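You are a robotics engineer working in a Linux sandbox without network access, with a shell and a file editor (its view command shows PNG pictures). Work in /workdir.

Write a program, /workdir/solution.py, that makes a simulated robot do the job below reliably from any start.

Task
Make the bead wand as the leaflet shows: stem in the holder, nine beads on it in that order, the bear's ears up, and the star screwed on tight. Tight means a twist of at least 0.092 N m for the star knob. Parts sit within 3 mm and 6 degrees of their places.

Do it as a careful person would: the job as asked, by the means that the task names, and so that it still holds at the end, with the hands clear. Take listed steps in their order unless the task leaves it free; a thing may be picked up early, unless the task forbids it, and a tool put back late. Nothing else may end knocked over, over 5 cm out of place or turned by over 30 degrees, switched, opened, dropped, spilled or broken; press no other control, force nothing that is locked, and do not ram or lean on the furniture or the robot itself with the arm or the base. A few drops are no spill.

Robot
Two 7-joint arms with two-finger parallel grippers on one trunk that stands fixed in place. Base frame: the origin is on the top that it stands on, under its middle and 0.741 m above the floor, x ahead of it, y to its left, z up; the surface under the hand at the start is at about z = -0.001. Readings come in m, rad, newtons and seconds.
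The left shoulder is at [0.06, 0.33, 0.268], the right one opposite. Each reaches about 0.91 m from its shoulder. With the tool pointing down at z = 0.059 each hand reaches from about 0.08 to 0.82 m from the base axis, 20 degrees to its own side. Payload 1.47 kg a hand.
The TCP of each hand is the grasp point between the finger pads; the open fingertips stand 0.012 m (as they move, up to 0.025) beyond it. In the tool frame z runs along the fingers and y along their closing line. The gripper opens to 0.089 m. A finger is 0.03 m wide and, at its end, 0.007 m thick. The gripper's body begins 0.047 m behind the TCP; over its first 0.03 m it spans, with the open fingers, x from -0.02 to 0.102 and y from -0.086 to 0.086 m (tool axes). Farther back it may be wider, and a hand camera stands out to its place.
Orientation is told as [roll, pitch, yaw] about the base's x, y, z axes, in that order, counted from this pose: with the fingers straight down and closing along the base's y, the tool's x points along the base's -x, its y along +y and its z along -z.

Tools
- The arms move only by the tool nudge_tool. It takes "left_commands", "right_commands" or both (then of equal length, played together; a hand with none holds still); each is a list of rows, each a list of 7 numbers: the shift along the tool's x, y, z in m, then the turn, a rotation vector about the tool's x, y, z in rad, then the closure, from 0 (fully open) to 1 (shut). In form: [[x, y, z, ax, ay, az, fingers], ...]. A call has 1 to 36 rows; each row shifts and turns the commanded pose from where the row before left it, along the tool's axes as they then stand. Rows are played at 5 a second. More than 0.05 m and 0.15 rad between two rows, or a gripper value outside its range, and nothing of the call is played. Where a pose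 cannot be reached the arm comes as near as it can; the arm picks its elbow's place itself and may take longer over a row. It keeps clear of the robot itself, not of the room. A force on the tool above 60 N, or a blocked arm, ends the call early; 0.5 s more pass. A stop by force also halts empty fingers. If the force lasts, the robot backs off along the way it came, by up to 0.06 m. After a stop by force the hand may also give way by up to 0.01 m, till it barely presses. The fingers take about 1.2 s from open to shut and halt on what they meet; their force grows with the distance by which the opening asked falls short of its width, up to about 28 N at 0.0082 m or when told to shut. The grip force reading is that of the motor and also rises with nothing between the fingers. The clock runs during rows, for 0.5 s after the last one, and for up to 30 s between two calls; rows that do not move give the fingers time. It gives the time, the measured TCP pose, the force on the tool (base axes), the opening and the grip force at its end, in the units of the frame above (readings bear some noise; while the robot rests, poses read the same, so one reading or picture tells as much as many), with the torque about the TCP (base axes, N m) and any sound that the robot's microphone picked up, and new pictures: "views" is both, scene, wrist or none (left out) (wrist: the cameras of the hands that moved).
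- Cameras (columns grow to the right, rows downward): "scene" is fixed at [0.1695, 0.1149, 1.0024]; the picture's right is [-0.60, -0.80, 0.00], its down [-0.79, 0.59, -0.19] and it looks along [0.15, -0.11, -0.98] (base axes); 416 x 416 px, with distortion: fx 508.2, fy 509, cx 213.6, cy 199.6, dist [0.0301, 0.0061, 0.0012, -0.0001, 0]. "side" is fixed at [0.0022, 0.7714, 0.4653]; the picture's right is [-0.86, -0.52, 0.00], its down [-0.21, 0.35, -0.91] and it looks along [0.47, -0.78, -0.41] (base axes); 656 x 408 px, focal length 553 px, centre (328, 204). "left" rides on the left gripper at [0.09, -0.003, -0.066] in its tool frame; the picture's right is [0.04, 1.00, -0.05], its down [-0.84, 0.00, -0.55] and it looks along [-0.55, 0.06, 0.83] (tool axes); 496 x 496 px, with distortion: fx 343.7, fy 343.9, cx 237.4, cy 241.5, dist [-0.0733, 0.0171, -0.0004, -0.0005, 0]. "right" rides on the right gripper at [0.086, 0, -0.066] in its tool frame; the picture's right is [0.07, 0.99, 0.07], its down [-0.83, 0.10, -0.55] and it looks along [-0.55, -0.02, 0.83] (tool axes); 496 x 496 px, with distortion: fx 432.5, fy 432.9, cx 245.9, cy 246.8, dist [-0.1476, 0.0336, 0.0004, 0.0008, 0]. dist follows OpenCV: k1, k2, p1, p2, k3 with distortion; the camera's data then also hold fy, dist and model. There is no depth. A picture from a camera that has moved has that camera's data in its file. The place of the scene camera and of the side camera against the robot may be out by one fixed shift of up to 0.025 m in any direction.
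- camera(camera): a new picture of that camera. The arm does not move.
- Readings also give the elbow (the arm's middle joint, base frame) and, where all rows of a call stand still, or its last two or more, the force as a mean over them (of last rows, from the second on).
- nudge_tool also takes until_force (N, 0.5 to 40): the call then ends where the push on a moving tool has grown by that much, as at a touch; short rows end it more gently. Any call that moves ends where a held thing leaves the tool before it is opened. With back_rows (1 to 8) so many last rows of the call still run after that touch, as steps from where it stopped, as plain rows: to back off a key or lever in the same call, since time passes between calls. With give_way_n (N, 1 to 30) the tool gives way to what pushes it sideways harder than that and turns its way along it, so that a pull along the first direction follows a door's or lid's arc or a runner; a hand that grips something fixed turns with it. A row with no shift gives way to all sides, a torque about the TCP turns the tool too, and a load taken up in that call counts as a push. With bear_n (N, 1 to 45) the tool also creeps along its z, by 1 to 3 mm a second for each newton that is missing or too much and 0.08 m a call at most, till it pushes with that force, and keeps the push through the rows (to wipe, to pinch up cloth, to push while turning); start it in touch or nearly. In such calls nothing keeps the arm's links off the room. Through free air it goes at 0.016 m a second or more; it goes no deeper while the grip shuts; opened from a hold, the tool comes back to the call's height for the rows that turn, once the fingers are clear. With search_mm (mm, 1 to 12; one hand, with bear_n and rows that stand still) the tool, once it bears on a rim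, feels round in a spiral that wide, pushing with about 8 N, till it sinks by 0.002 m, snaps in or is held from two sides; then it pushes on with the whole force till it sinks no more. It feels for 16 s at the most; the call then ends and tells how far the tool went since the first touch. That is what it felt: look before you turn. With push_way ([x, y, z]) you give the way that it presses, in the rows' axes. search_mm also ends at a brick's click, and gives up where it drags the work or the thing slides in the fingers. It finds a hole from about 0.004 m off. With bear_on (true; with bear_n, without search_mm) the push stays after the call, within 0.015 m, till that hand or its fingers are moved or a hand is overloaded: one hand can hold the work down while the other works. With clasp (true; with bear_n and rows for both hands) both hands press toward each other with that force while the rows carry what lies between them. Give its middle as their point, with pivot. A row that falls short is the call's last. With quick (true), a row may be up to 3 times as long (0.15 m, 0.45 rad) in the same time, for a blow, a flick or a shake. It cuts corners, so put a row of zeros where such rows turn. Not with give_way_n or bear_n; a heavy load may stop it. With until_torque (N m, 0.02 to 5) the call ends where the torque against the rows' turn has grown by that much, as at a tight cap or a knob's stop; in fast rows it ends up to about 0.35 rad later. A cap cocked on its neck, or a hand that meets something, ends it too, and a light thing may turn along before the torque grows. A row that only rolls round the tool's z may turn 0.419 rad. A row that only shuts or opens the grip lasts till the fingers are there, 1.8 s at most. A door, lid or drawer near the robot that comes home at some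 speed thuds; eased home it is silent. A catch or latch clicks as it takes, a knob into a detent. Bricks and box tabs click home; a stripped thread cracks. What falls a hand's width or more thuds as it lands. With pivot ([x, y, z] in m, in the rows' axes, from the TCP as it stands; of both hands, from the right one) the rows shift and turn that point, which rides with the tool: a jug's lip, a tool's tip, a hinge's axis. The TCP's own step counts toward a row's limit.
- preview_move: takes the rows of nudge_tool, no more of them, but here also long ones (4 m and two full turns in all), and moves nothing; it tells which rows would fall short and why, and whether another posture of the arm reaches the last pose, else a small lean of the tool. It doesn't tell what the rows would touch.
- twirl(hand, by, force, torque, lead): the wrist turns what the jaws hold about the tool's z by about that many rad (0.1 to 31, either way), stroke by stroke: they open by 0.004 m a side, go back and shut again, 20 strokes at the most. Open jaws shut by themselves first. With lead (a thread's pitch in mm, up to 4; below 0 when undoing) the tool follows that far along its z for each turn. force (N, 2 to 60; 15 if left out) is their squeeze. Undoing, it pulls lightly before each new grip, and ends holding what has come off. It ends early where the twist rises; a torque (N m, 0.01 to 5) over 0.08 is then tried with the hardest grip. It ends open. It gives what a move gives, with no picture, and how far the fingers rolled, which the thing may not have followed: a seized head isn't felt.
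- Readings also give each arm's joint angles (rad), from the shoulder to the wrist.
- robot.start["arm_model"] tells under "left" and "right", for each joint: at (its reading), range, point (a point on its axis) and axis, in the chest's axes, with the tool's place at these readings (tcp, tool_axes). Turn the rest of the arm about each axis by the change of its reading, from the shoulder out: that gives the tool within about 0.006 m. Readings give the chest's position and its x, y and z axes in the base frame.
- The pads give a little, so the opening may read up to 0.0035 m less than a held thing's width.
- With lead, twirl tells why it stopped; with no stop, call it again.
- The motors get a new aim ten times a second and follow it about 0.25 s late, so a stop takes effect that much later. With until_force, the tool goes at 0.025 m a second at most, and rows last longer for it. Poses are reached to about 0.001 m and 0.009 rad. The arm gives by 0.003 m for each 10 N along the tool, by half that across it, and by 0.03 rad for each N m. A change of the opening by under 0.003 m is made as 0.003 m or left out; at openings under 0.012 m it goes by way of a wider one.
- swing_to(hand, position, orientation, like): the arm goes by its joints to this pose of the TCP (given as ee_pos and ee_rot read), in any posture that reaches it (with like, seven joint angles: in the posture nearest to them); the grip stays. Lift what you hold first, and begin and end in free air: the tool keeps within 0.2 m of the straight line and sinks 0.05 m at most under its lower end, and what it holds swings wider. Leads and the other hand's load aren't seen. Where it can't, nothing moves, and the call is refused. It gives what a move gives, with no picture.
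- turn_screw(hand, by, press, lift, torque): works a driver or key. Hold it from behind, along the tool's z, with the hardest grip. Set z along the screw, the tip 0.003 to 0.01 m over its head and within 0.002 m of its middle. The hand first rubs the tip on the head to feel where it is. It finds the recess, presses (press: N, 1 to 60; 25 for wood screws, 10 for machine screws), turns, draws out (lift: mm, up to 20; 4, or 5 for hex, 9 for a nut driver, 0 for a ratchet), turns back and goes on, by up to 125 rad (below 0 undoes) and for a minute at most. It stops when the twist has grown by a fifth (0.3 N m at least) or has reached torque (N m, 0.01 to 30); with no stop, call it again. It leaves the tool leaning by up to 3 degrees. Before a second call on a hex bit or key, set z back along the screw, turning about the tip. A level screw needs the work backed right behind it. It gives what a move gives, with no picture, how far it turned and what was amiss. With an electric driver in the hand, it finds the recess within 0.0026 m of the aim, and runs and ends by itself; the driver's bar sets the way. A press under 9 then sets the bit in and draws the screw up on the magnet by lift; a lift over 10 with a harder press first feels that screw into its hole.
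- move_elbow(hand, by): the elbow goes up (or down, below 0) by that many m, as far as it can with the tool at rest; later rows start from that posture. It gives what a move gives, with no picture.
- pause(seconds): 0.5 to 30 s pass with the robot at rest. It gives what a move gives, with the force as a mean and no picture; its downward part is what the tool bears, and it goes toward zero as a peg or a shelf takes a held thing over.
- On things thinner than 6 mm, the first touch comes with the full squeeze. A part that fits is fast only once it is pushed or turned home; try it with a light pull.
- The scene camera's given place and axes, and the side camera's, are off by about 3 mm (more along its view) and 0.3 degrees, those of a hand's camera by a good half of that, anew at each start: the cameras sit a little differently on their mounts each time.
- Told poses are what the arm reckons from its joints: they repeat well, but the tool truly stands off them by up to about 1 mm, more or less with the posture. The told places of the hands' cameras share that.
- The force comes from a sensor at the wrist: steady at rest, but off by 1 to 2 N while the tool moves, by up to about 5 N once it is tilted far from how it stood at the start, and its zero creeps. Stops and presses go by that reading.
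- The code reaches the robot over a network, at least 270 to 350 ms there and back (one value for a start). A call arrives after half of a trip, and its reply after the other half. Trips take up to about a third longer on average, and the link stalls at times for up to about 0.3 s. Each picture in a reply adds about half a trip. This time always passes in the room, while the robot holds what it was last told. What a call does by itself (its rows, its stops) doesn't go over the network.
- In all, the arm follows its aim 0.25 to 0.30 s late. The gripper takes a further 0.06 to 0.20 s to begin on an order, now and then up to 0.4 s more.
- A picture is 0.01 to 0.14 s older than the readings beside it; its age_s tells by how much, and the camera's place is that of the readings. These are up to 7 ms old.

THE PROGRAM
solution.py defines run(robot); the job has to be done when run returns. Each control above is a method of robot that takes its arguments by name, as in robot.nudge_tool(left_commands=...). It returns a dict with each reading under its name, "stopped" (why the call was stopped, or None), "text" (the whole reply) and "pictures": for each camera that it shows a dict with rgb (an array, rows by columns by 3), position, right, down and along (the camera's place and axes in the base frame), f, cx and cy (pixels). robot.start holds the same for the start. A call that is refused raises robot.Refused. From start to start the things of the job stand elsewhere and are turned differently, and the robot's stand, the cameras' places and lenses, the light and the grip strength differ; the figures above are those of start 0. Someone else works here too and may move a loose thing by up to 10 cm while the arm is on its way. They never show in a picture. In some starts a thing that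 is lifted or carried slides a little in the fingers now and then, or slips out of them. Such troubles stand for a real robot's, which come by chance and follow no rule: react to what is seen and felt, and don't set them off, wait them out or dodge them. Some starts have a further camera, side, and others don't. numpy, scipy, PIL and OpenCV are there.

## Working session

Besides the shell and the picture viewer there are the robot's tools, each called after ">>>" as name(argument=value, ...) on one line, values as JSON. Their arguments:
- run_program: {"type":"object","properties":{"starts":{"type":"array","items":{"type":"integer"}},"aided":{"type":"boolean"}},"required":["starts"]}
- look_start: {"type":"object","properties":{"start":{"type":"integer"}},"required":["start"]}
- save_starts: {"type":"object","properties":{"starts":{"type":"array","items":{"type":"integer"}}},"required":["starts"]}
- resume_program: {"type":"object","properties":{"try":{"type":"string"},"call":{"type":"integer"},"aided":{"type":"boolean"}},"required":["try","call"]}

Start 0 reads:
time: 0.0
left_ee_pos: [0.4023, 0.2288, 0.3311]
left_ee_rot: [0.0, 0.0, 0.0]
left_ft_force: [0.0, 0.0, 0.0]
left_wrist_torque: [0.0, 0.0, 0.0]
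left_opening: 0.089
left_grasp_force: 0.0
left_joint angles: [1.22, -0.583, -0.695, 2.131, -0.361, 1.485, -2.496]
left_elbow: [0.048, 0.4619, 0.5351]
right_ee_pos: [0.4487, -0.1156, 0.2818]
right_ee_rot: [0.001, -0.002, -0.005]
right_ft_force: [0.0, 0.0, 0.0]
right_wrist_torque: [0.0, 0.0, 0.0]
right_opening: 0.089
right_grasp_force: 0.1
right_joint angles: [0.604, -0.117, -0.094, 2.014, -0.01, 1.241, -2.623]
right_elbow: [0.077, -0.3239, 0.565]
chest position: [-0.0001, -0.0001, 0.2679]
chest axes: [[1.0, 0.0, 0.0], [0.0, 1.0, 0.0], [0.0, 0.0, 1.0]]
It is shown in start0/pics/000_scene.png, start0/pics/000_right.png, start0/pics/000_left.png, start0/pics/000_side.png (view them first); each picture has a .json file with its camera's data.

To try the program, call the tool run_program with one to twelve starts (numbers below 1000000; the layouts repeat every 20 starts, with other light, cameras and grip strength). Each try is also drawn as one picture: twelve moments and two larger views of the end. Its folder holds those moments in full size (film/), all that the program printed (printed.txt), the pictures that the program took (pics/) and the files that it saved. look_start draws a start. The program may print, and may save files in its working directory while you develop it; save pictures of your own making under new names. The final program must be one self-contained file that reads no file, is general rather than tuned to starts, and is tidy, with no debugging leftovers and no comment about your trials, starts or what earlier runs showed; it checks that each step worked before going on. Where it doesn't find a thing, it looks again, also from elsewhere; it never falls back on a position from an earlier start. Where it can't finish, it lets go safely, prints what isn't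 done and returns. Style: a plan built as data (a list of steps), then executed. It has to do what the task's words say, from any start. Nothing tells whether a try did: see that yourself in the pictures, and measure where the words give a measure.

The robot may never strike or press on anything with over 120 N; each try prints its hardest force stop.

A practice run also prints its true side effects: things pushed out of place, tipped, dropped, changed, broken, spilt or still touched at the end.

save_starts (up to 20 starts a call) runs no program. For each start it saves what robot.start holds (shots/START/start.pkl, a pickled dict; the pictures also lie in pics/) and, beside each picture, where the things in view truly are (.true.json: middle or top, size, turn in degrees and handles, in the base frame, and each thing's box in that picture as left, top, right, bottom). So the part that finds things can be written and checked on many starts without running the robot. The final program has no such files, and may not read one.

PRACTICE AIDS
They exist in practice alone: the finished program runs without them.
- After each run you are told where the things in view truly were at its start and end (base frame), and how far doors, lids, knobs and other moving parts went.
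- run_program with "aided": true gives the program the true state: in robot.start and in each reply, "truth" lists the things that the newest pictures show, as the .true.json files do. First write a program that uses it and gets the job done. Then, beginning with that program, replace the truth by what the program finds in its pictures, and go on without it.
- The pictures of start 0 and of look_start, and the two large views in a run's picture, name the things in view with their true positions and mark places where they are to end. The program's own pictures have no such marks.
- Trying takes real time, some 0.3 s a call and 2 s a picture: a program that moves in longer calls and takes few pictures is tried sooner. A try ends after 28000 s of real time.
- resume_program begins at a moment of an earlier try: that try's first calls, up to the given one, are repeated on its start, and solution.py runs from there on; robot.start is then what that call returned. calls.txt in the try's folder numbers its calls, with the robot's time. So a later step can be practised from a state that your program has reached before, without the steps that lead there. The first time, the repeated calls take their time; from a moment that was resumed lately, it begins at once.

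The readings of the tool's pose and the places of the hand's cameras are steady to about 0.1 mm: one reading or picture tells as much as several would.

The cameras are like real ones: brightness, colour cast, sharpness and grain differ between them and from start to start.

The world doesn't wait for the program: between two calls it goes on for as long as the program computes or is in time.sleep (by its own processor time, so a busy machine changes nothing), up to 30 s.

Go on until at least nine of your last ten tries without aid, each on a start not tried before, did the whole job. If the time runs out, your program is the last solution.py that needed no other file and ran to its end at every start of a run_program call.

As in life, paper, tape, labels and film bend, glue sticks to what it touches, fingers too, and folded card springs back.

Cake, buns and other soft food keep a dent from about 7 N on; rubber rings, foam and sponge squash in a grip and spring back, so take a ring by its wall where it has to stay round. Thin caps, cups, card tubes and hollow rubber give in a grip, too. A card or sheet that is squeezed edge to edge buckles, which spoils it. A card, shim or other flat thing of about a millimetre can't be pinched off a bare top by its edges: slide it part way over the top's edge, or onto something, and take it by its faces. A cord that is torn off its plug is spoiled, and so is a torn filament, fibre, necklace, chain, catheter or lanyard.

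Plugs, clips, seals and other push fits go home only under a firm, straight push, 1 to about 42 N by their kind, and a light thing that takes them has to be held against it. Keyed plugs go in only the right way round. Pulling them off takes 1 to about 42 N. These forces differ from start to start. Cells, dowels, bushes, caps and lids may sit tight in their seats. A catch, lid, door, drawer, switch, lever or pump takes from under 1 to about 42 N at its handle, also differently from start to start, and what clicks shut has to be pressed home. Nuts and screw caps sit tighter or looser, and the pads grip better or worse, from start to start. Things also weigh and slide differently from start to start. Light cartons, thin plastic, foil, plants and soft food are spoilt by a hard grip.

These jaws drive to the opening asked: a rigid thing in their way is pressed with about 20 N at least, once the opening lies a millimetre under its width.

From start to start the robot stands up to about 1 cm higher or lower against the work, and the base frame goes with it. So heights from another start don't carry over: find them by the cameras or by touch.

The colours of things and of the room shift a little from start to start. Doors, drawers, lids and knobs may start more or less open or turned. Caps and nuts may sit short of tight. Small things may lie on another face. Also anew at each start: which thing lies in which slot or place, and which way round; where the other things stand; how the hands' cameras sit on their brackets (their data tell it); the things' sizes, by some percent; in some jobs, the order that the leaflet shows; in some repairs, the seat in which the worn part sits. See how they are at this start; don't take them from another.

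```bash
cd /workdir; ls -laR . | head -50; for f in start0/pics/*.json; do echo $f; cat $f; echo; done; nproc; free -g; python3 -c "import cv2, scipy, numpy; print(cv2.__version__, scipy.__version__, numpy.__version__)"
```

```text
.:
total 16
drwxr-xr-x  4 agent agent 4096 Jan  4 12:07 .
drwxr-xr-x 22 root  root  4096 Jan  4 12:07 ..
drwxr-xr-x  2 agent agent 4096 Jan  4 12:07 pics
drwxr-xr-x  3 agent agent 4096 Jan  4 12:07 start0

./pics:
total 8
drwxr-xr-x 2 agent agent 4096 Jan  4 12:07 .
drwxr-xr-x 4 agent agent 4096 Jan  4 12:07 ..

./start0:
total 12
drwxr-xr-x 3 agent agent 4096 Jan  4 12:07 .
drwxr-xr-x 4 agent agent 4096 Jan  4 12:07 ..
drwxr-xr-x 2 agent agent 4096 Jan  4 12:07 pics

./start0/pics:
total 1240
drwxr-xr-x 2 agent agent   4096 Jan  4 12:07 .
drwxr-xr-x 3 agent agent   4096 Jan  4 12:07 ..
-rw-r--r-- 1 agent agent    278 Jan  1  1970 000_left.json
-rw-r--r-- 1 agent agent 292652 Jan  1  1970 000_left.png
-rw-r--r-- 1 agent agent    276 Jan  1  1970 000_right.json
-rw-r--r-- 1 agent agent 285815 Jan  1  1970 000_right.png
-rw-r--r-- 1 agent agent    277 Jan  1  1970 000_scene.json
-rw-r--r-- 1 agent agent 253781 Jan  1  1970 000_scene.png
-rw-r--r-- 1 agent agent    197 Jan  1  1970 000_side.json
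-rw-r--r-- 1 agent agent 407949 Jan  1  1970 000_side.png
start0/pics/000_left.json
{"position": [0.3119, 0.2257, 0.3958], "right": [-0.0363, 0.9983, 0.0456], "down": [0.8357, 0.0053, 0.5493], "along": [0.5481, 0.0581, -0.8344], "f": 343.7, "cx": 237.4, "cy": 241.5, "fy": 343.9, "dist": [-0.0733, 0.0171, -0.0004, -0.0005, 0], "model": "radial", "age_s": 0.131}
start0/pics/000_right.json
{"position": [0.3626, -0.1156, 0.3474], "right": [-0.0701, 0.9949, -0.0715], "down": [0.8307, 0.098, 0.548], "along": [0.5523, -0.021, -0.8334], "f": 432.5, "cx": 245.9, "cy": 246.8, "fy": 432.9, "dist": [-0.1476, 0.0336, 0.0004, 0.0008, 0], "model": "radial", "age_s": 0.108}
start0/pics/000_scene.json
{"position": [0.1695, 0.1149, 1.0024], "right": [-0.6004, -0.7997, 0.0], "down": [-0.7854, 0.5897, -0.1879], "along": [0.1503, -0.1128, -0.9822], "f": 508.2, "cx": 213.6, "cy": 199.6, "fy": 509.0, "dist": [0.0301, 0.0061, 0.0012, -0.0001, 0], "model": "radial", "age_s": 0.097}
start0/pics/000_side.json
{"position": [0.0022, 0.7714, 0.4653], "right": [-0.8572, -0.515, 0.0], "down": [-0.2091, 0.348, -0.9139], "along": [0.4707, -0.7834, -0.4059], "f": 552.9, "cx": 328.0, "cy": 204.0, "age_s": 0.124}
2
               total        used        free      shared  buff/cache   available
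Mem:               3           0           3           0           0           3
Swap:              0           0           0
4.12.0 1.16.1 2.3.5
```

View /workdir/start0/pics/000_scene.png

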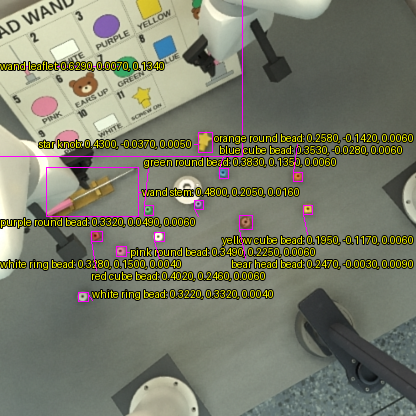

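View /workdir/start0/pics/000_right.png

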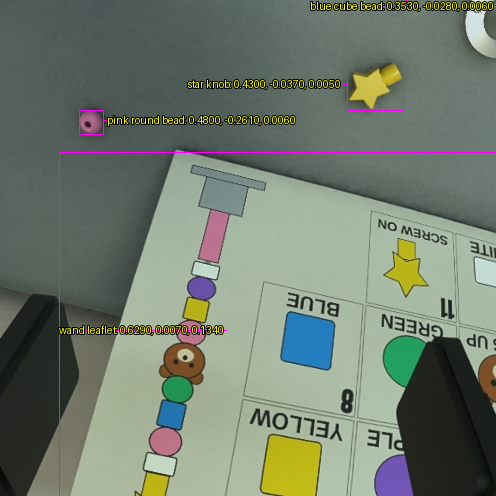

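View /workdir/start0/pics/000_left.png

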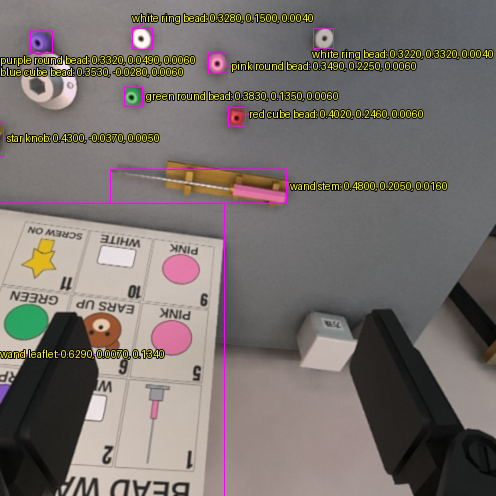

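View /workdir/start0/pics/000_side.png

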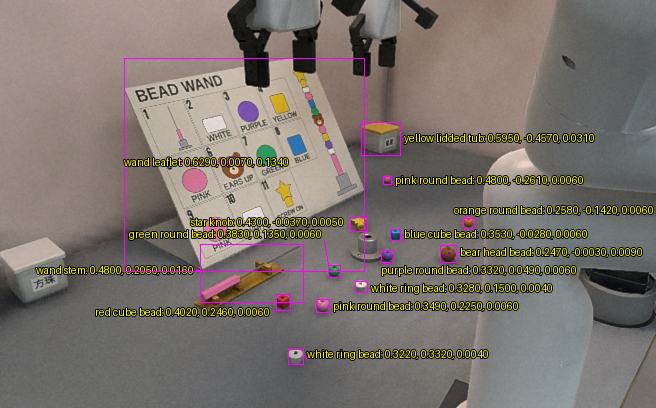

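>>> save_starts(starts=[0,1,2,3,4,5,6,7,8,9,10,11,12,13,14,15,16,17,18,19])

```text
shots/0: start.pkl, pics/000_scene.true.json, pics/000_right.true.json, pics/000_left.true.json, pics/000_side.true.json
shots/1: start.pkl, pics/000_scene.true.json, pics/000_right.true.json, pics/000_left.true.json, pics/000_side.true.json
shots/2: start.pkl, pics/000_scene.true.json, pics/000_right.true.json, pics/000_left.true.json, pics/000_side.true.json
shots/3: start.pkl, pics/000_scene.true.json, pics/000_right.true.json, pics/000_left.true.json, pics/000_side.true.json
shots/4: start.pkl, pics/000_scene.true.json, pics/000_right.true.json, pics/000_left.true.json, pics/000_side.true.json
shots/5: start.pkl, pics/000_scene.true.json, pics/000_right.true.json, pics/000_left.true.json, pics/000_side.true.json
shots/6: start.pkl, pics/000_scene.true.json, pics/000_right.true.json, pics/000_left.true.json, pics/000_side.true.json
shots/7: start.pkl, pics/000_scene.true.json, pics/000_right.true.json, pics/000_left.true.json, pics/000_side.true.json
shots/8: start.pkl, pics/000_scene.true.json, pics/000_right.true.json, pics/000_left.true.json, pics/000_side.true.json
shots/9: start.pkl, pics/000_scene.true.json, pics/000_right.true.json, pics/000_left.true.json, pics/000_side.true.json
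shots/10: start.pkl, pics/000_scene.true.json, pics/000_right.true.json, pics/000_left.true.json, pics/000_side.true.json
shots/11: start.pkl, pics/000_scene.true.json, pics/000_right.true.json, pics/000_left.true.json, pics/000_side.true.json
shots/12: start.pkl, pics/000_scene.true.json, pics/000_right.true.json, pics/000_left.true.json, pics/000_side.true.json
shots/13: start.pkl, pics/000_scene.true.json, pics/000_right.true.json, pics/000_left.true.json, pics/000_side.true.json
shots/14: start.pkl, pics/000_scene.true.json, pics/000_right.true.json, pics/000_left.true.json, pics/000_side.true.json
shots/15: start.pkl, pics/000_scene.true.json, pics/000_right.true.json, pics/000_left.true.json, pics/000_side.true.json
shots/16: start.pkl, pics/000_scene.true.json, pics/000_right.true.json, pics/000_left.true.json, pics/000_side.true.json
shots/17: start.pkl, pics/000_scene.true.json, pics/000_right.true.json, pics/000_left.true.json, pics/000_side.true.json
shots/18: start.pkl, pics/000_scene.true.json, pics/000_right.true.json, pics/000_left.true.json, pics/000_side.true.json
shots/19: start.pkl, pics/000_scene.true.json, pics/000_right.true.json, pics/000_left.true.json, pics/000_side.true.json
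```

```bash
cd /workdir; ls shots/0 shots/0/pics; cat shots/0/pics/000_side.true.json; echo; python3 -c "
import pickle
d=pickle.load(open('shots/0/start.pkl','rb'))
for k,v in d.items():
    if k=='pictures':
        for c,p in v.items(): print(c,{a:(b if a!='rgb' else b.shape) for a,b in p.items()})
    else: print(k,':',v)
"; pip list 2>/dev/null
```

```text
shots/0:
pics
start.pkl

shots/0/pics:
000_left.json
000_left.png
000_left.true.json
000_right.json
000_right.png
000_right.true.json
000_scene.json
000_scene.png
000_scene.true.json
000_side.json
000_side.png
000_side.true.json
{"time_s": 0.0, "things": [{"name": "wand stem", "centre": [0.48, 0.205, 0.016], "size": [0.012, 0.014, 0.208], "yaw": -5.0, "tilt": 90, "foot_top_z": [0.01, 0.023], "box": [200, 244, 303, 302]}, {"name": "white ring bead", "centre": [0.322, 0.332, 0.004], "size": [0.018, 0.018, 0.01], "yaw": 7.0, "tilt": 0, "foot_top_z": [-0.001, 0.009], "box": [288, 349, 303, 364]}, {"name": "purple round bead", "centre": [0.332, 0.049, 0.006], "size": [0.019, 0.019, 0.015], "yaw": -154.0, "tilt": 0, "foot_top_z": [-0.001, 0.014], "box": [381, 250, 393, 262]}, {"name": "yellow cube bead", "centre": [0.195, -0.117, 0.006], "size": [0.015, 0.015, 0.015], "yaw": 55.0, "tilt": 0, "foot_top_z": [-0.001, 0.014]}, {"name": "pink round bead", "centre": [0.349, 0.225, 0.006], "size": [0.019, 0.019, 0.015], "yaw": 83.0, "tilt": 0, "foot_top_z": [-0.001, 0.014], "box": [316, 299, 329, 312]}, {"name": "bear head bead", "centre": [0.247, -0.003, 0.009], "size": [0.025, 0.025, 0.02], "yaw": -62.0, "tilt": 0, "foot_top_z": [-0.001, 0.019], "box": [440, 245, 456, 262]}, {"name": "green round bead", "centre": [0.383, 0.135, 0.006], "size": [0.019, 0.019, 0.015], "yaw": 154.0, "tilt": 0, "foot_top_z": [-0.001, 0.014], "box":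 [328, 265, 340, 277]}, {"name": "blue cube bead", "centre": [0.353, -0.028, 0.006], "size": [0.015, 0.015, 0.015], "yaw": -56.0, "tilt": 0, "foot_top_z": [-0.001, 0.014], "box": [390, 229, 400, 240]}, {"name": "pink round bead", "centre": [0.48, -0.261, 0.006], "size": [0.019, 0.019, 0.015], "yaw": 77.0, "tilt": 0, "foot_top_z": [-0.001, 0.014], "box": [383, 176, 391, 184]}, {"name": "white ring bead", "centre": [0.328, 0.15, 0.004], "size": [0.018, 0.018, 0.01], "yaw": -42.0, "tilt": 0, "foot_top_z": [-0.001, 0.009], "box": [355, 281, 367, 292]}, {"name": "star knob", "centre": [0.43, -0.037, 0.005], "size": [0.033, 0.014, 0.042], "yaw": 38.0, "tilt": 93, "foot_top_z": [-0.003, 0.013], "box": [350, 217, 367, 231]}, {"name": "wand leaflet", "centre": [0.629, 0.007, 0.134], "size": [0.427, 0.196, 0.27], "yaw": -99.0, "tilt": 0, "foot_top_z": [-0.001, 0.269], "box": [124, 58, 364, 271]}, {"name": "red cube bead", "centre": [0.402, 0.246, 0.006], "size": [0.015, 0.015, 0.015], "yaw": -98.0, "tilt": 0, "foot_top_z": [-0.001, 0.014], "box": [276, 294, 290, 310]}, {"name": "orange round bead", "centre": [0.258, -0.142, 0.006], "size": [0.019, 0.019, 0.015], "yaw": -139.0, "tilt": 0, "foot_top_z": [-0.001, 0.014], "box": [463, 218, 474, 228]}, {"name": "yellow lidded tub", "centre": [0.595, -0.457, 0.031], "size": [0.071, 0.071, 0.063], "yaw": -106.0, "tilt": 0, "foot_top_z": [-0.001, 0.062], "box": [361, 122, 400, 155]}]}
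stopped : None
text : time: 0.0
left_ee_pos: [0.4023, 0.2288, 0.3311]
left_ee_rot: [0.0, 0.0, 0.0]
left_ft_force: [0.0, 0.0, 0.0]
left_wrist_torque: [0.0, 0.0, 0.0]
left_opening: 0.089
left_grasp_force: 0.0
left_joint angles: [1.22, -0.583, -0.695, 2.131, -0.361, 1.485, -2.496]
left_elbow: [0.048, 0.4619, 0.5351]
right_ee_pos: [0.4487, -0.1156, 0.2818]
right_ee_rot: [0.001, -0.002, -0.005]
right_ft_force: [0.0, 0.0, 0.0]
right_wrist_torque: [0.0, 0.0, 0.0]
right_opening: 0.089
right_grasp_force: 0.1
right_joint angles: [0.604, -0.117, -0.094, 2.014, -0.01, 1.241, -2.623]
right_elbow: [0.077, -0.3239, 0.565]
chest position: [-0.0001, -0.0001, 0.2679]
chest axes: [[1.0, 0.0, 0.0], [0.0, 1.0, 0.0], [0.0, 0.0, 1.0]]
time : 0.0
left_ee_pos : [0.4023, 0.2288, 0.3311]
left_ee_rot : [0.0, 0.0, 0.0]
left_ft_force : [0.0, 0.0, 0.0]
left_wrist_torque : [0.0, 0.0, 0.0]
left_opening : 0.089
left_grasp_force : 0.0
left_joint angles : [1.22, -0.583, -0.695, 2.131, -0.361, 1.485, -2.496]
left_elbow : [0.048, 0.4619, 0.5351]
right_ee_pos : [0.4487, -0.1156, 0.2818]
right_ee_rot : [0.001, -0.002, -0.005]
right_ft_force : [0.0, 0.0, 0.0]
right_wrist_torque : [0.0, 0.0, 0.0]
right_opening : 0.089
right_grasp_force : 0.1
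right_joint angles : [0.604, -0.117, -0.094, 2.014, -0.01, 1.241, -2.623]
right_elbow : [0.077, -0.3239, 0.565]
chest position : [-0.0001, -0.0001, 0.2679]
chest axes : [[1.0, 0.0, 0.0], [0.0, 1.0, 0.0], [0.0, 0.0, 1.0]]
scene {'position': array([0.1695, 0.1149, 1.0024]), 'right': array([-0.6004, -0.7997,  0.    ]), 'down': array([-0.7854,  0.5897, -0.1879]), 'along': array([ 0.1503, -0.1128, -0.9822]), 'f': 508.2, 'cx': 213.6, 'cy': 199.6, 'fy': 509.0, 'dist': array([ 0.0301,  0.0061,  0.0012, -0.0001,  0.    ]), 'model': 'radial', 'age_s': 0.097, 'rgb': (416, 416, 3)}
right {'position': array([ 0.3626, -0.1156,  0.3474]), 'right': array([-0.0701,  0.9949, -0.0715]), 'down': array([0.8307, 0.098 , 0.548 ]), 'along': array([ 0.5523, -0.021 , -0.8334]), 'f': 432.5, 'cx': 245.9, 'cy': 246.8, 'fy': 432.9, 'dist': array([-0.1476,  0.0336,  0.0004,  0.0008,  0.    ]), 'model': 'radial', 'age_s': 0.108, 'rgb': (496, 496, 3)}
left {'position': array([0.3119, 0.2257, 0.3958]), 'right': array([-0.0363,  0.9983,  0.0456]), 'down': array([0.8357, 0.0053, 0.5493]), 'along': array([ 0.5481,  0.0581, -0.8344]), 'f': 343.7, 'cx': 237.4, 'cy': 241.5, 'fy': 343.9, 'dist': array([-0.0733,  0.0171, -0.0004, -0.0005,  0.    ]), 'model': 'radial', 'age_s': 0.131, 'rgb': (496, 496, 3)}
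side {'position': array([0.0022, 0.7714, 0.4653]), 'right': array([-0.8572, -0.515 ,  0.    ]), 'down': array([-0.2091,  0.348 , -0.9139]), 'along': array([ 0.4707, -0.7834, -0.4059]), 'f': 552.9, 'cx': 328.0, 'cy': 204.0, 'age_s': 0.124, 'rgb': (408, 656, 3)}
arm_model : {'left': {'at': [1.22016, -0.58346, -0.69394, 2.13122, -0.36146, 1.4858, -2.49582], 'range': [[-3.05433, 3.05433], [-2.02458, 2.05949], [-3.05433, 3.05433], [-0.05236, 3.15905], [-3.05433, 3.05433], [-1.65806, 3.10669], [-3.05433, 3.05433]], 'point': [[0.06, 0.33, 0.0], [0.06, 0.33, 0.0], [0.0045, 0.4816, 0.2446], [0.0477, 0.4615, 0.2668], [0.3417, 0.2745, 0.3099], [0.3417, 0.2745, 0.3099], [0.4024, 0.2288, 0.2129]], 'axis': [[0.0, 0.0, -1.0], [0.9391, 0.3435, 0.0], [0.1893, -0.5174, -0.8345], [0.5385, 0.7654, -0.3524], [-0.796, 0.5992, 0.0849], [0.6014, 0.7989, 0.0], [0.0, 0.0, 1.0]], 'slides': [False, False, False, False, False, False, False], 'tcp': [0.4024, 0.2288, 0.0631], 'tool_axes': [[-1.0, -0.0005, 0.0], [-0.0005, 1.0, 0.0], [0.0, 0.0, -1.0]]}, 'right': {'at': [0.60371, -0.11676, -0.09495, 2.01411, -0.01065, 1.24128, -2.62288], 'range': [[-3.05433, 3.05433], [-2.02458, 2.05949], [-3.05433, 3.05433], [-0.05236, 3.15905], [-3.05433, 3.05433], [-1.65806, 3.10669], [-3.05433, 3.05433]], 'point': [[0.06, -0.33, 0.0], [0.06, -0.33, 0.0], [0.0319, -0.3494, 0.291], [0.0775, -0.324, 0.2971], [0.3822, -0.1533, 0.2604], [0.3822, -0.1533, 0.2604], [0.4485, -0.1159, 0.1636]], 'axis': [[0.0, 0.0, 1.0], [-0.5677, 0.8232, 0.0], [-0.0959, -0.0661, 0.9932], [-0.4876, 0.873, 0.011], [0.825, 0.4649, -0.3214], [-0.4907, 0.8713, 0.0009], [0.0016, 0.0019, -1.0]], 'slides': [False, False, False, False, False, False, False], 'tcp': [0.4488, -0.1156, 0.0138], 'tool_axes': [[-1.0, 0.0059, -0.0016], [0.0058, 1.0, 0.0019],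 [0.0016, 0.0019, -1.0]]}}
```

```bash
cd /workdir; mkdir -p dev out; cat > dev/mont.py <<'E'
import pickle, numpy as np, cv2, json, glob
def load(s): return pickle.load(open(f'shots/{s}/start.pkl','rb'))
for cam in ['scene','side']:
    for k in range(0,20,10 if cam=='scene' else 10):
        ims=[]
        for s in range(k,k+10):
            d=load(s)
            im=d['pictures'][cam]['rgb'][:,:,::-1].copy()
            cv2.putText(im,str(s),(5,20),0,0.7,(0,0,255),2)
            ims.append(im)
        n=4 if cam=='scene' else 3
        while len(ims)%n: ims.append(np.zeros_like(ims[0]))
        print([i.shape for i in ims])
        cv2.imwrite(f'out/m_{cam}_{k}.png',np.vstack([np.hstack(ims[i:i+n]) for i in range(0,len(ims),n)]))
E
python3 dev/mont.py; python3 -m pip list 2>/dev/null | head -40; python3 - <<'E'
import json,glob,pickle
for s in range(20):
    T={}
    for f in glob.glob(f'/workdir/shots/{s}/pics/*.true.json'):
        for t in json.load(open(f))['things']:
            T[(t['name'],tuple(t['centre']))]=t
    print('---',s)
    for k,t in sorted(T.items()): print(t['name'],t['centre'],t['size'],t['yaw'],t['tilt'],t['foot_top_z'], {a:b for a,b in t.items() if a not in('name','centre','size','yaw','tilt','foot_top_z','box')} or '')
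    if s>3:break
E
```

```text
[(416, 416, 3), (416, 416, 3), (416, 416, 3), (416, 416, 3), (416, 416, 3), (416, 416, 3), (416, 416, 3), (416, 416, 3), (416, 416, 3), (416, 416, 3), (416, 416, 3), (416, 416, 3)]
[(416, 416, 3), (416, 416, 3), (416, 416, 3), (416, 416, 3), (416, 416, 3), (416, 416, 3), (416, 416, 3), (416, 416, 3), (416, 416, 3), (416, 416, 3), (416, 416, 3), (416, 416, 3)]
[(408, 656, 3), (408, 656, 3), (408, 656, 3), (408, 656, 3), (408, 656, 3), (408, 656, 3), (408, 656, 3), (408, 656, 3), (408, 656, 3), (408, 656, 3), (408, 656, 3), (408, 656, 3)]
[(408, 656, 3), (408, 656, 3), (408, 656, 3), (408, 656, 3), (408, 656, 3), (408, 656, 3), (408, 656, 3), (408, 656, 3), (408, 656, 3), (408, 656, 3), (408, 656, 3), (408, 656, 3)]
--- 0
bear head bead [0.247, -0.003, 0.009] [0.025, 0.025, 0.02] -62.0 0 [-0.001, 0.019] 
blue cube bead [0.353, -0.028, 0.006] [0.015, 0.015, 0.015] -56.0 0 [-0.001, 0.014] 
green round bead [0.383, 0.135, 0.006] [0.019, 0.019, 0.015] 154.0 0 [-0.001, 0.014] 
orange round bead [0.258, -0.142, 0.006] [0.019, 0.019, 0.015] -139.0 0 [-0.001, 0.014] 
pink round bead [0.349, 0.225, 0.006] [0.019, 0.019, 0.015] 83.0 0 [-0.001, 0.014] 
pink round bead [0.48, -0.261, 0.006] [0.019, 0.019, 0.015] 77.0 0 [-0.001, 0.014] 
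purple round bead [0.332, 0.049, 0.006] [0.019, 0.019, 0.015] -154.0 0 [-0.001, 0.014] 
red cube bead [0.402, 0.246, 0.006] [0.015, 0.015, 0.015] -98.0 0 [-0.001, 0.014] 
star knob [0.43, -0.037, 0.005] [0.033, 0.014, 0.042] 38.0 93 [-0.003, 0.013] 
wand leaflet [0.629, 0.007, 0.134] [0.427, 0.196, 0.27] -99.0 0 [-0.001, 0.269] 
wand stem [0.48, 0.205, 0.016] [0.012, 0.014, 0.208] -5.0 90 [0.01, 0.023] 
white ring bead [0.322, 0.332, 0.004] [0.018, 0.018, 0.01] 7.0 0 [-0.001, 0.009] 
white ring bead [0.328, 0.15, 0.004] [0.018, 0.018, 0.01] -42.0 0 [-0.001, 0.009] 
yellow cube bead [0.195, -0.117, 0.006] [0.015, 0.015, 0.015] 55.0 0 [-0.001, 0.014] 
yellow lidded tub [0.595, -0.457, 0.031] [0.071, 0.071, 0.063] -106.0 0 [-0.001, 0.062] 
--- 1
bear head bead [0.387, -0.159, 0.0] [0.025, 0.025, 0.02] -53.0 0 [-0.01, 0.01] 
blue cube bead [0.283, -0.041, -0.002] [0.015, 0.015, 0.015] -65.0 0 [-0.01, 0.005] 
green round bead [0.377, -0.479, -0.002] [0.019, 0.019, 0.015] 47.0 0 [-0.01, 0.005] 
orange round bead [0.249, -0.397, -0.002] [0.019, 0.019, 0.015] -158.0 0 [-0.01, 0.005] 
pink round bead [0.265, -0.27, -0.002] [0.019, 0.019, 0.015] 116.0 0 [-0.01, 0.005] 
pink round bead [0.288, 0.066, -0.002] [0.019, 0.019, 0.015] -116.0 0 [-0.01, 0.005] 
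purple round bead [0.116, -0.567, -0.002] [0.019, 0.019, 0.015] 116.0 0 [-0.01, 0.005] 
red cube bead [0.301, 0.004, -0.002] [0.015, 0.015, 0.015] -109.0 0 [-0.01, 0.005] 
star knob [0.26, -0.47, -0.004] [0.033, 0.013, 0.042] 21.0 93 [-0.011, 0.004] 
wand leaflet [0.575, -0.176, 0.129] [0.441, 0.202, 0.278] -88.0 0 [-0.01, 0.269] 
wand stem [0.39, -0.011, 0.007] [0.012, 0.014, 0.205] 3.0 90 [0.001, 0.013] 
white lidded tub [0.615, 0.238, 0.022] [0.072, 0.072, 0.063] -82.0 0 [-0.01, 0.054] 
white ring bead [0.188, -0.181, -0.005] [0.018, 0.018, 0.01] -174.0 0 [-0.01, 0.0] 
white ring bead [0.423, -0.224, -0.005] [0.018, 0.018, 0.01] 52.0 0 [-0.01, 0.0] 
yellow cube bead [0.273, -0.233, -0.002] [0.015, 0.015, 0.015] -10.0 0 [-0.01, 0.005] 
yellow lidded tub [0.637, -0.633, 0.022] [0.072, 0.072, 0.063] -52.0 0 [-0.01, 0.054] 
--- 2
bear head bead [0.416, -0.105, 0.003] [0.025, 0.025, 0.02] 44.0 0 [-0.007, 0.013] 
blue cube bead [0.173, 0.198, 0.001] [0.015, 0.015, 0.015] -3.0 0 [-0.007, 0.008] 
green round bead [0.347, -0.041, 0.001] [0.019, 0.019, 0.015] 121.0 0 [-0.007, 0.008] 
orange round bead [0.297, -0.2, 0.001] [0.019, 0.019, 0.015] -137.0 0 [-0.007, 0.008] 
pink round bead [0.246, 0.089, 0.001] [0.019, 0.019, 0.015] 119.0 0 [-0.007, 0.008] 
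pink round bead [0.402, 0.011, 0.001] [0.019, 0.019, 0.015] -20.0 0 [-0.007, 0.008] 
purple round bead [0.381, -0.093, 0.001] [0.019, 0.019, 0.015] 127.0 0 [-0.007, 0.008] 
red cube bead [0.26, 0.201, 0.001] [0.015, 0.015, 0.015] -77.0 0 [-0.007, 0.008] 
star knob [0.533, -0.225, -0.001] [0.033, 0.013, 0.042] 105.0 93 [-0.008, 0.007] 
wand leaflet [0.567, 0.083, 0.126] [0.422, 0.193, 0.266] -76.0 0 [-0.007, 0.26] 
wand stem [0.351, 0.206, 0.011] [0.012, 0.014, 0.206] 17.0 90 [0.004, 0.017] 
white ring bead [0.102, 0.243, -0.002] [0.018, 0.018, 0.01] -10.0 0 [-0.007, 0.003] 
white ring bead [0.297, -0.296, -0.002] [0.018, 0.018, 0.01] 103.0 0 [-0.007, 0.003] 
yellow cube bead [0.299, 0.134, 0.001] [0.015, 0.015, 0.015] -156.0 0 [-0.007, 0.008] 
--- 3
bear head bead [0.379, 0.338, 0.004] [0.028, 0.028, 0.023] -79.0 0 [-0.008, 0.015] 
blue cube bead [0.209, 0.342, 0.001] [0.017, 0.017, 0.017] 37.0 0 [-0.008, 0.009] 
green round bead [0.37, 0.006, 0.001] [0.021, 0.021, 0.017] -143.0 0 [-0.008, 0.009] 
orange round bead [0.257, -0.2, 0.001] [0.021, 0.021, 0.017] -104.0 0 [-0.008, 0.009] 
pink round bead [0.247, 0.084, 0.001] [0.021, 0.021, 0.017] 6.0 0 [-0.008, 0.009] 
pink round bead [0.428, 0.037, 0.001] [0.021, 0.021, 0.017] -151.0 0 [-0.008, 0.009] 
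purple round bead [0.297, -0.112, 0.001] [0.021, 0.021, 0.017] 134.0 0 [-0.008, 0.009] 
red cube bead [0.296, 0.192, 0.001] [0.017, 0.017, 0.017] -89.0 0 [-0.008, 0.009] 
star knob [0.353, -0.318, -0.001] [0.037, 0.015, 0.047] -95.0 93 [-0.009, 0.008] 
wand leaflet [0.568, 0.026, 0.119] [0.4, 0.183, 0.253] -89.0 0 [-0.008, 0.245] 
wand stem [0.392, 0.171, 0.012] [0.014, 0.016, 0.23] 3.0 90 [0.005, 0.018] 
white lidded tub [0.617, 0.421, 0.022] [0.07, 0.07, 0.059] -78.0 0 [-0.008, 0.052] 
white ring bead [0.259, 0.012, -0.002] [0.02, 0.02, 0.011] -144.0 0 [-0.008, 0.004] 
white ring bead [0.309, -0.352, -0.002] [0.02, 0.02, 0.011] -73.0 0 [-0.008, 0.004] 
yellow cube bead [0.29, -0.275, 0.001] [0.017, 0.017, 0.017] 9.0 0 [-0.008, 0.009] 
yellow lidded tub [0.642, -0.441, 0.022] [0.07, 0.07, 0.059] -98.0 0 [-0.008, 0.052] 
--- 4
bear head bead [0.173, -0.07, 0.004] [0.029, 0.029, 0.023] -92.0 0 [-0.007, 0.016] 
blue cube bead [0.409, -0.205, 0.001] [0.017, 0.017, 0.017] -120.0 0 [-0.007, 0.01] 
green round bead [0.266, -0.017, 0.001] [0.021, 0.021, 0.017] -162.0 0 [-0.007, 0.01] 
orange round bead [0.312, -0.216, 0.001] [0.021, 0.021, 0.017] -128.0 0 [-0.007, 0.01] 
pink lidded tub [0.535, 0.548, 0.024] [0.075, 0.075, 0.063] -80.0 0 [-0.007, 0.056] 
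pink round bead [0.308, 0.217, 0.001] [0.021, 0.021, 0.017] 24.0 0 [-0.007, 0.01] 
pink round bead [0.39, 0.022, 0.001] [0.021, 0.021, 0.017] 66.0 0 [-0.007, 0.01] 
purple round bead [0.324, -0.094, 0.001] [0.021, 0.021, 0.017] 95.0 0 [-0.007, 0.01] 
red cube bead [0.275, 0.181, 0.001] [0.017, 0.017, 0.017] -34.0 0 [-0.007, 0.01] 
star knob [0.414, -0.276, 0.0] [0.038, 0.015, 0.048] -75.0 93 [-0.009, 0.009] 
wand leaflet [0.59, 0.058, 0.125] [0.42, 0.193, 0.265] -78.0 0 [-0.007, 0.258] 
wand stem [0.376, 0.181, 0.012] [0.014, 0.016, 0.237] 14.0 90 [0.005, 0.019] 
white lidded tub [0.551, 0.465, 0.024] [0.075, 0.075, 0.063] -93.0 0 [-0.007, 0.056] 
white ring bead [0.213, 0.032, -0.002] [0.02, 0.02, 0.012] -131.0 0 [-0.007, 0.004] 
white ring bead [0.368, -0.085, -0.002] [0.02, 0.02, 0.012] -12.0 0 [-0.007, 0.004] 
yellow cube bead [0.27, 0.229, 0.001] [0.017, 0.017, 0.017] 22.0 0 [-0.007, 0.01] 
```

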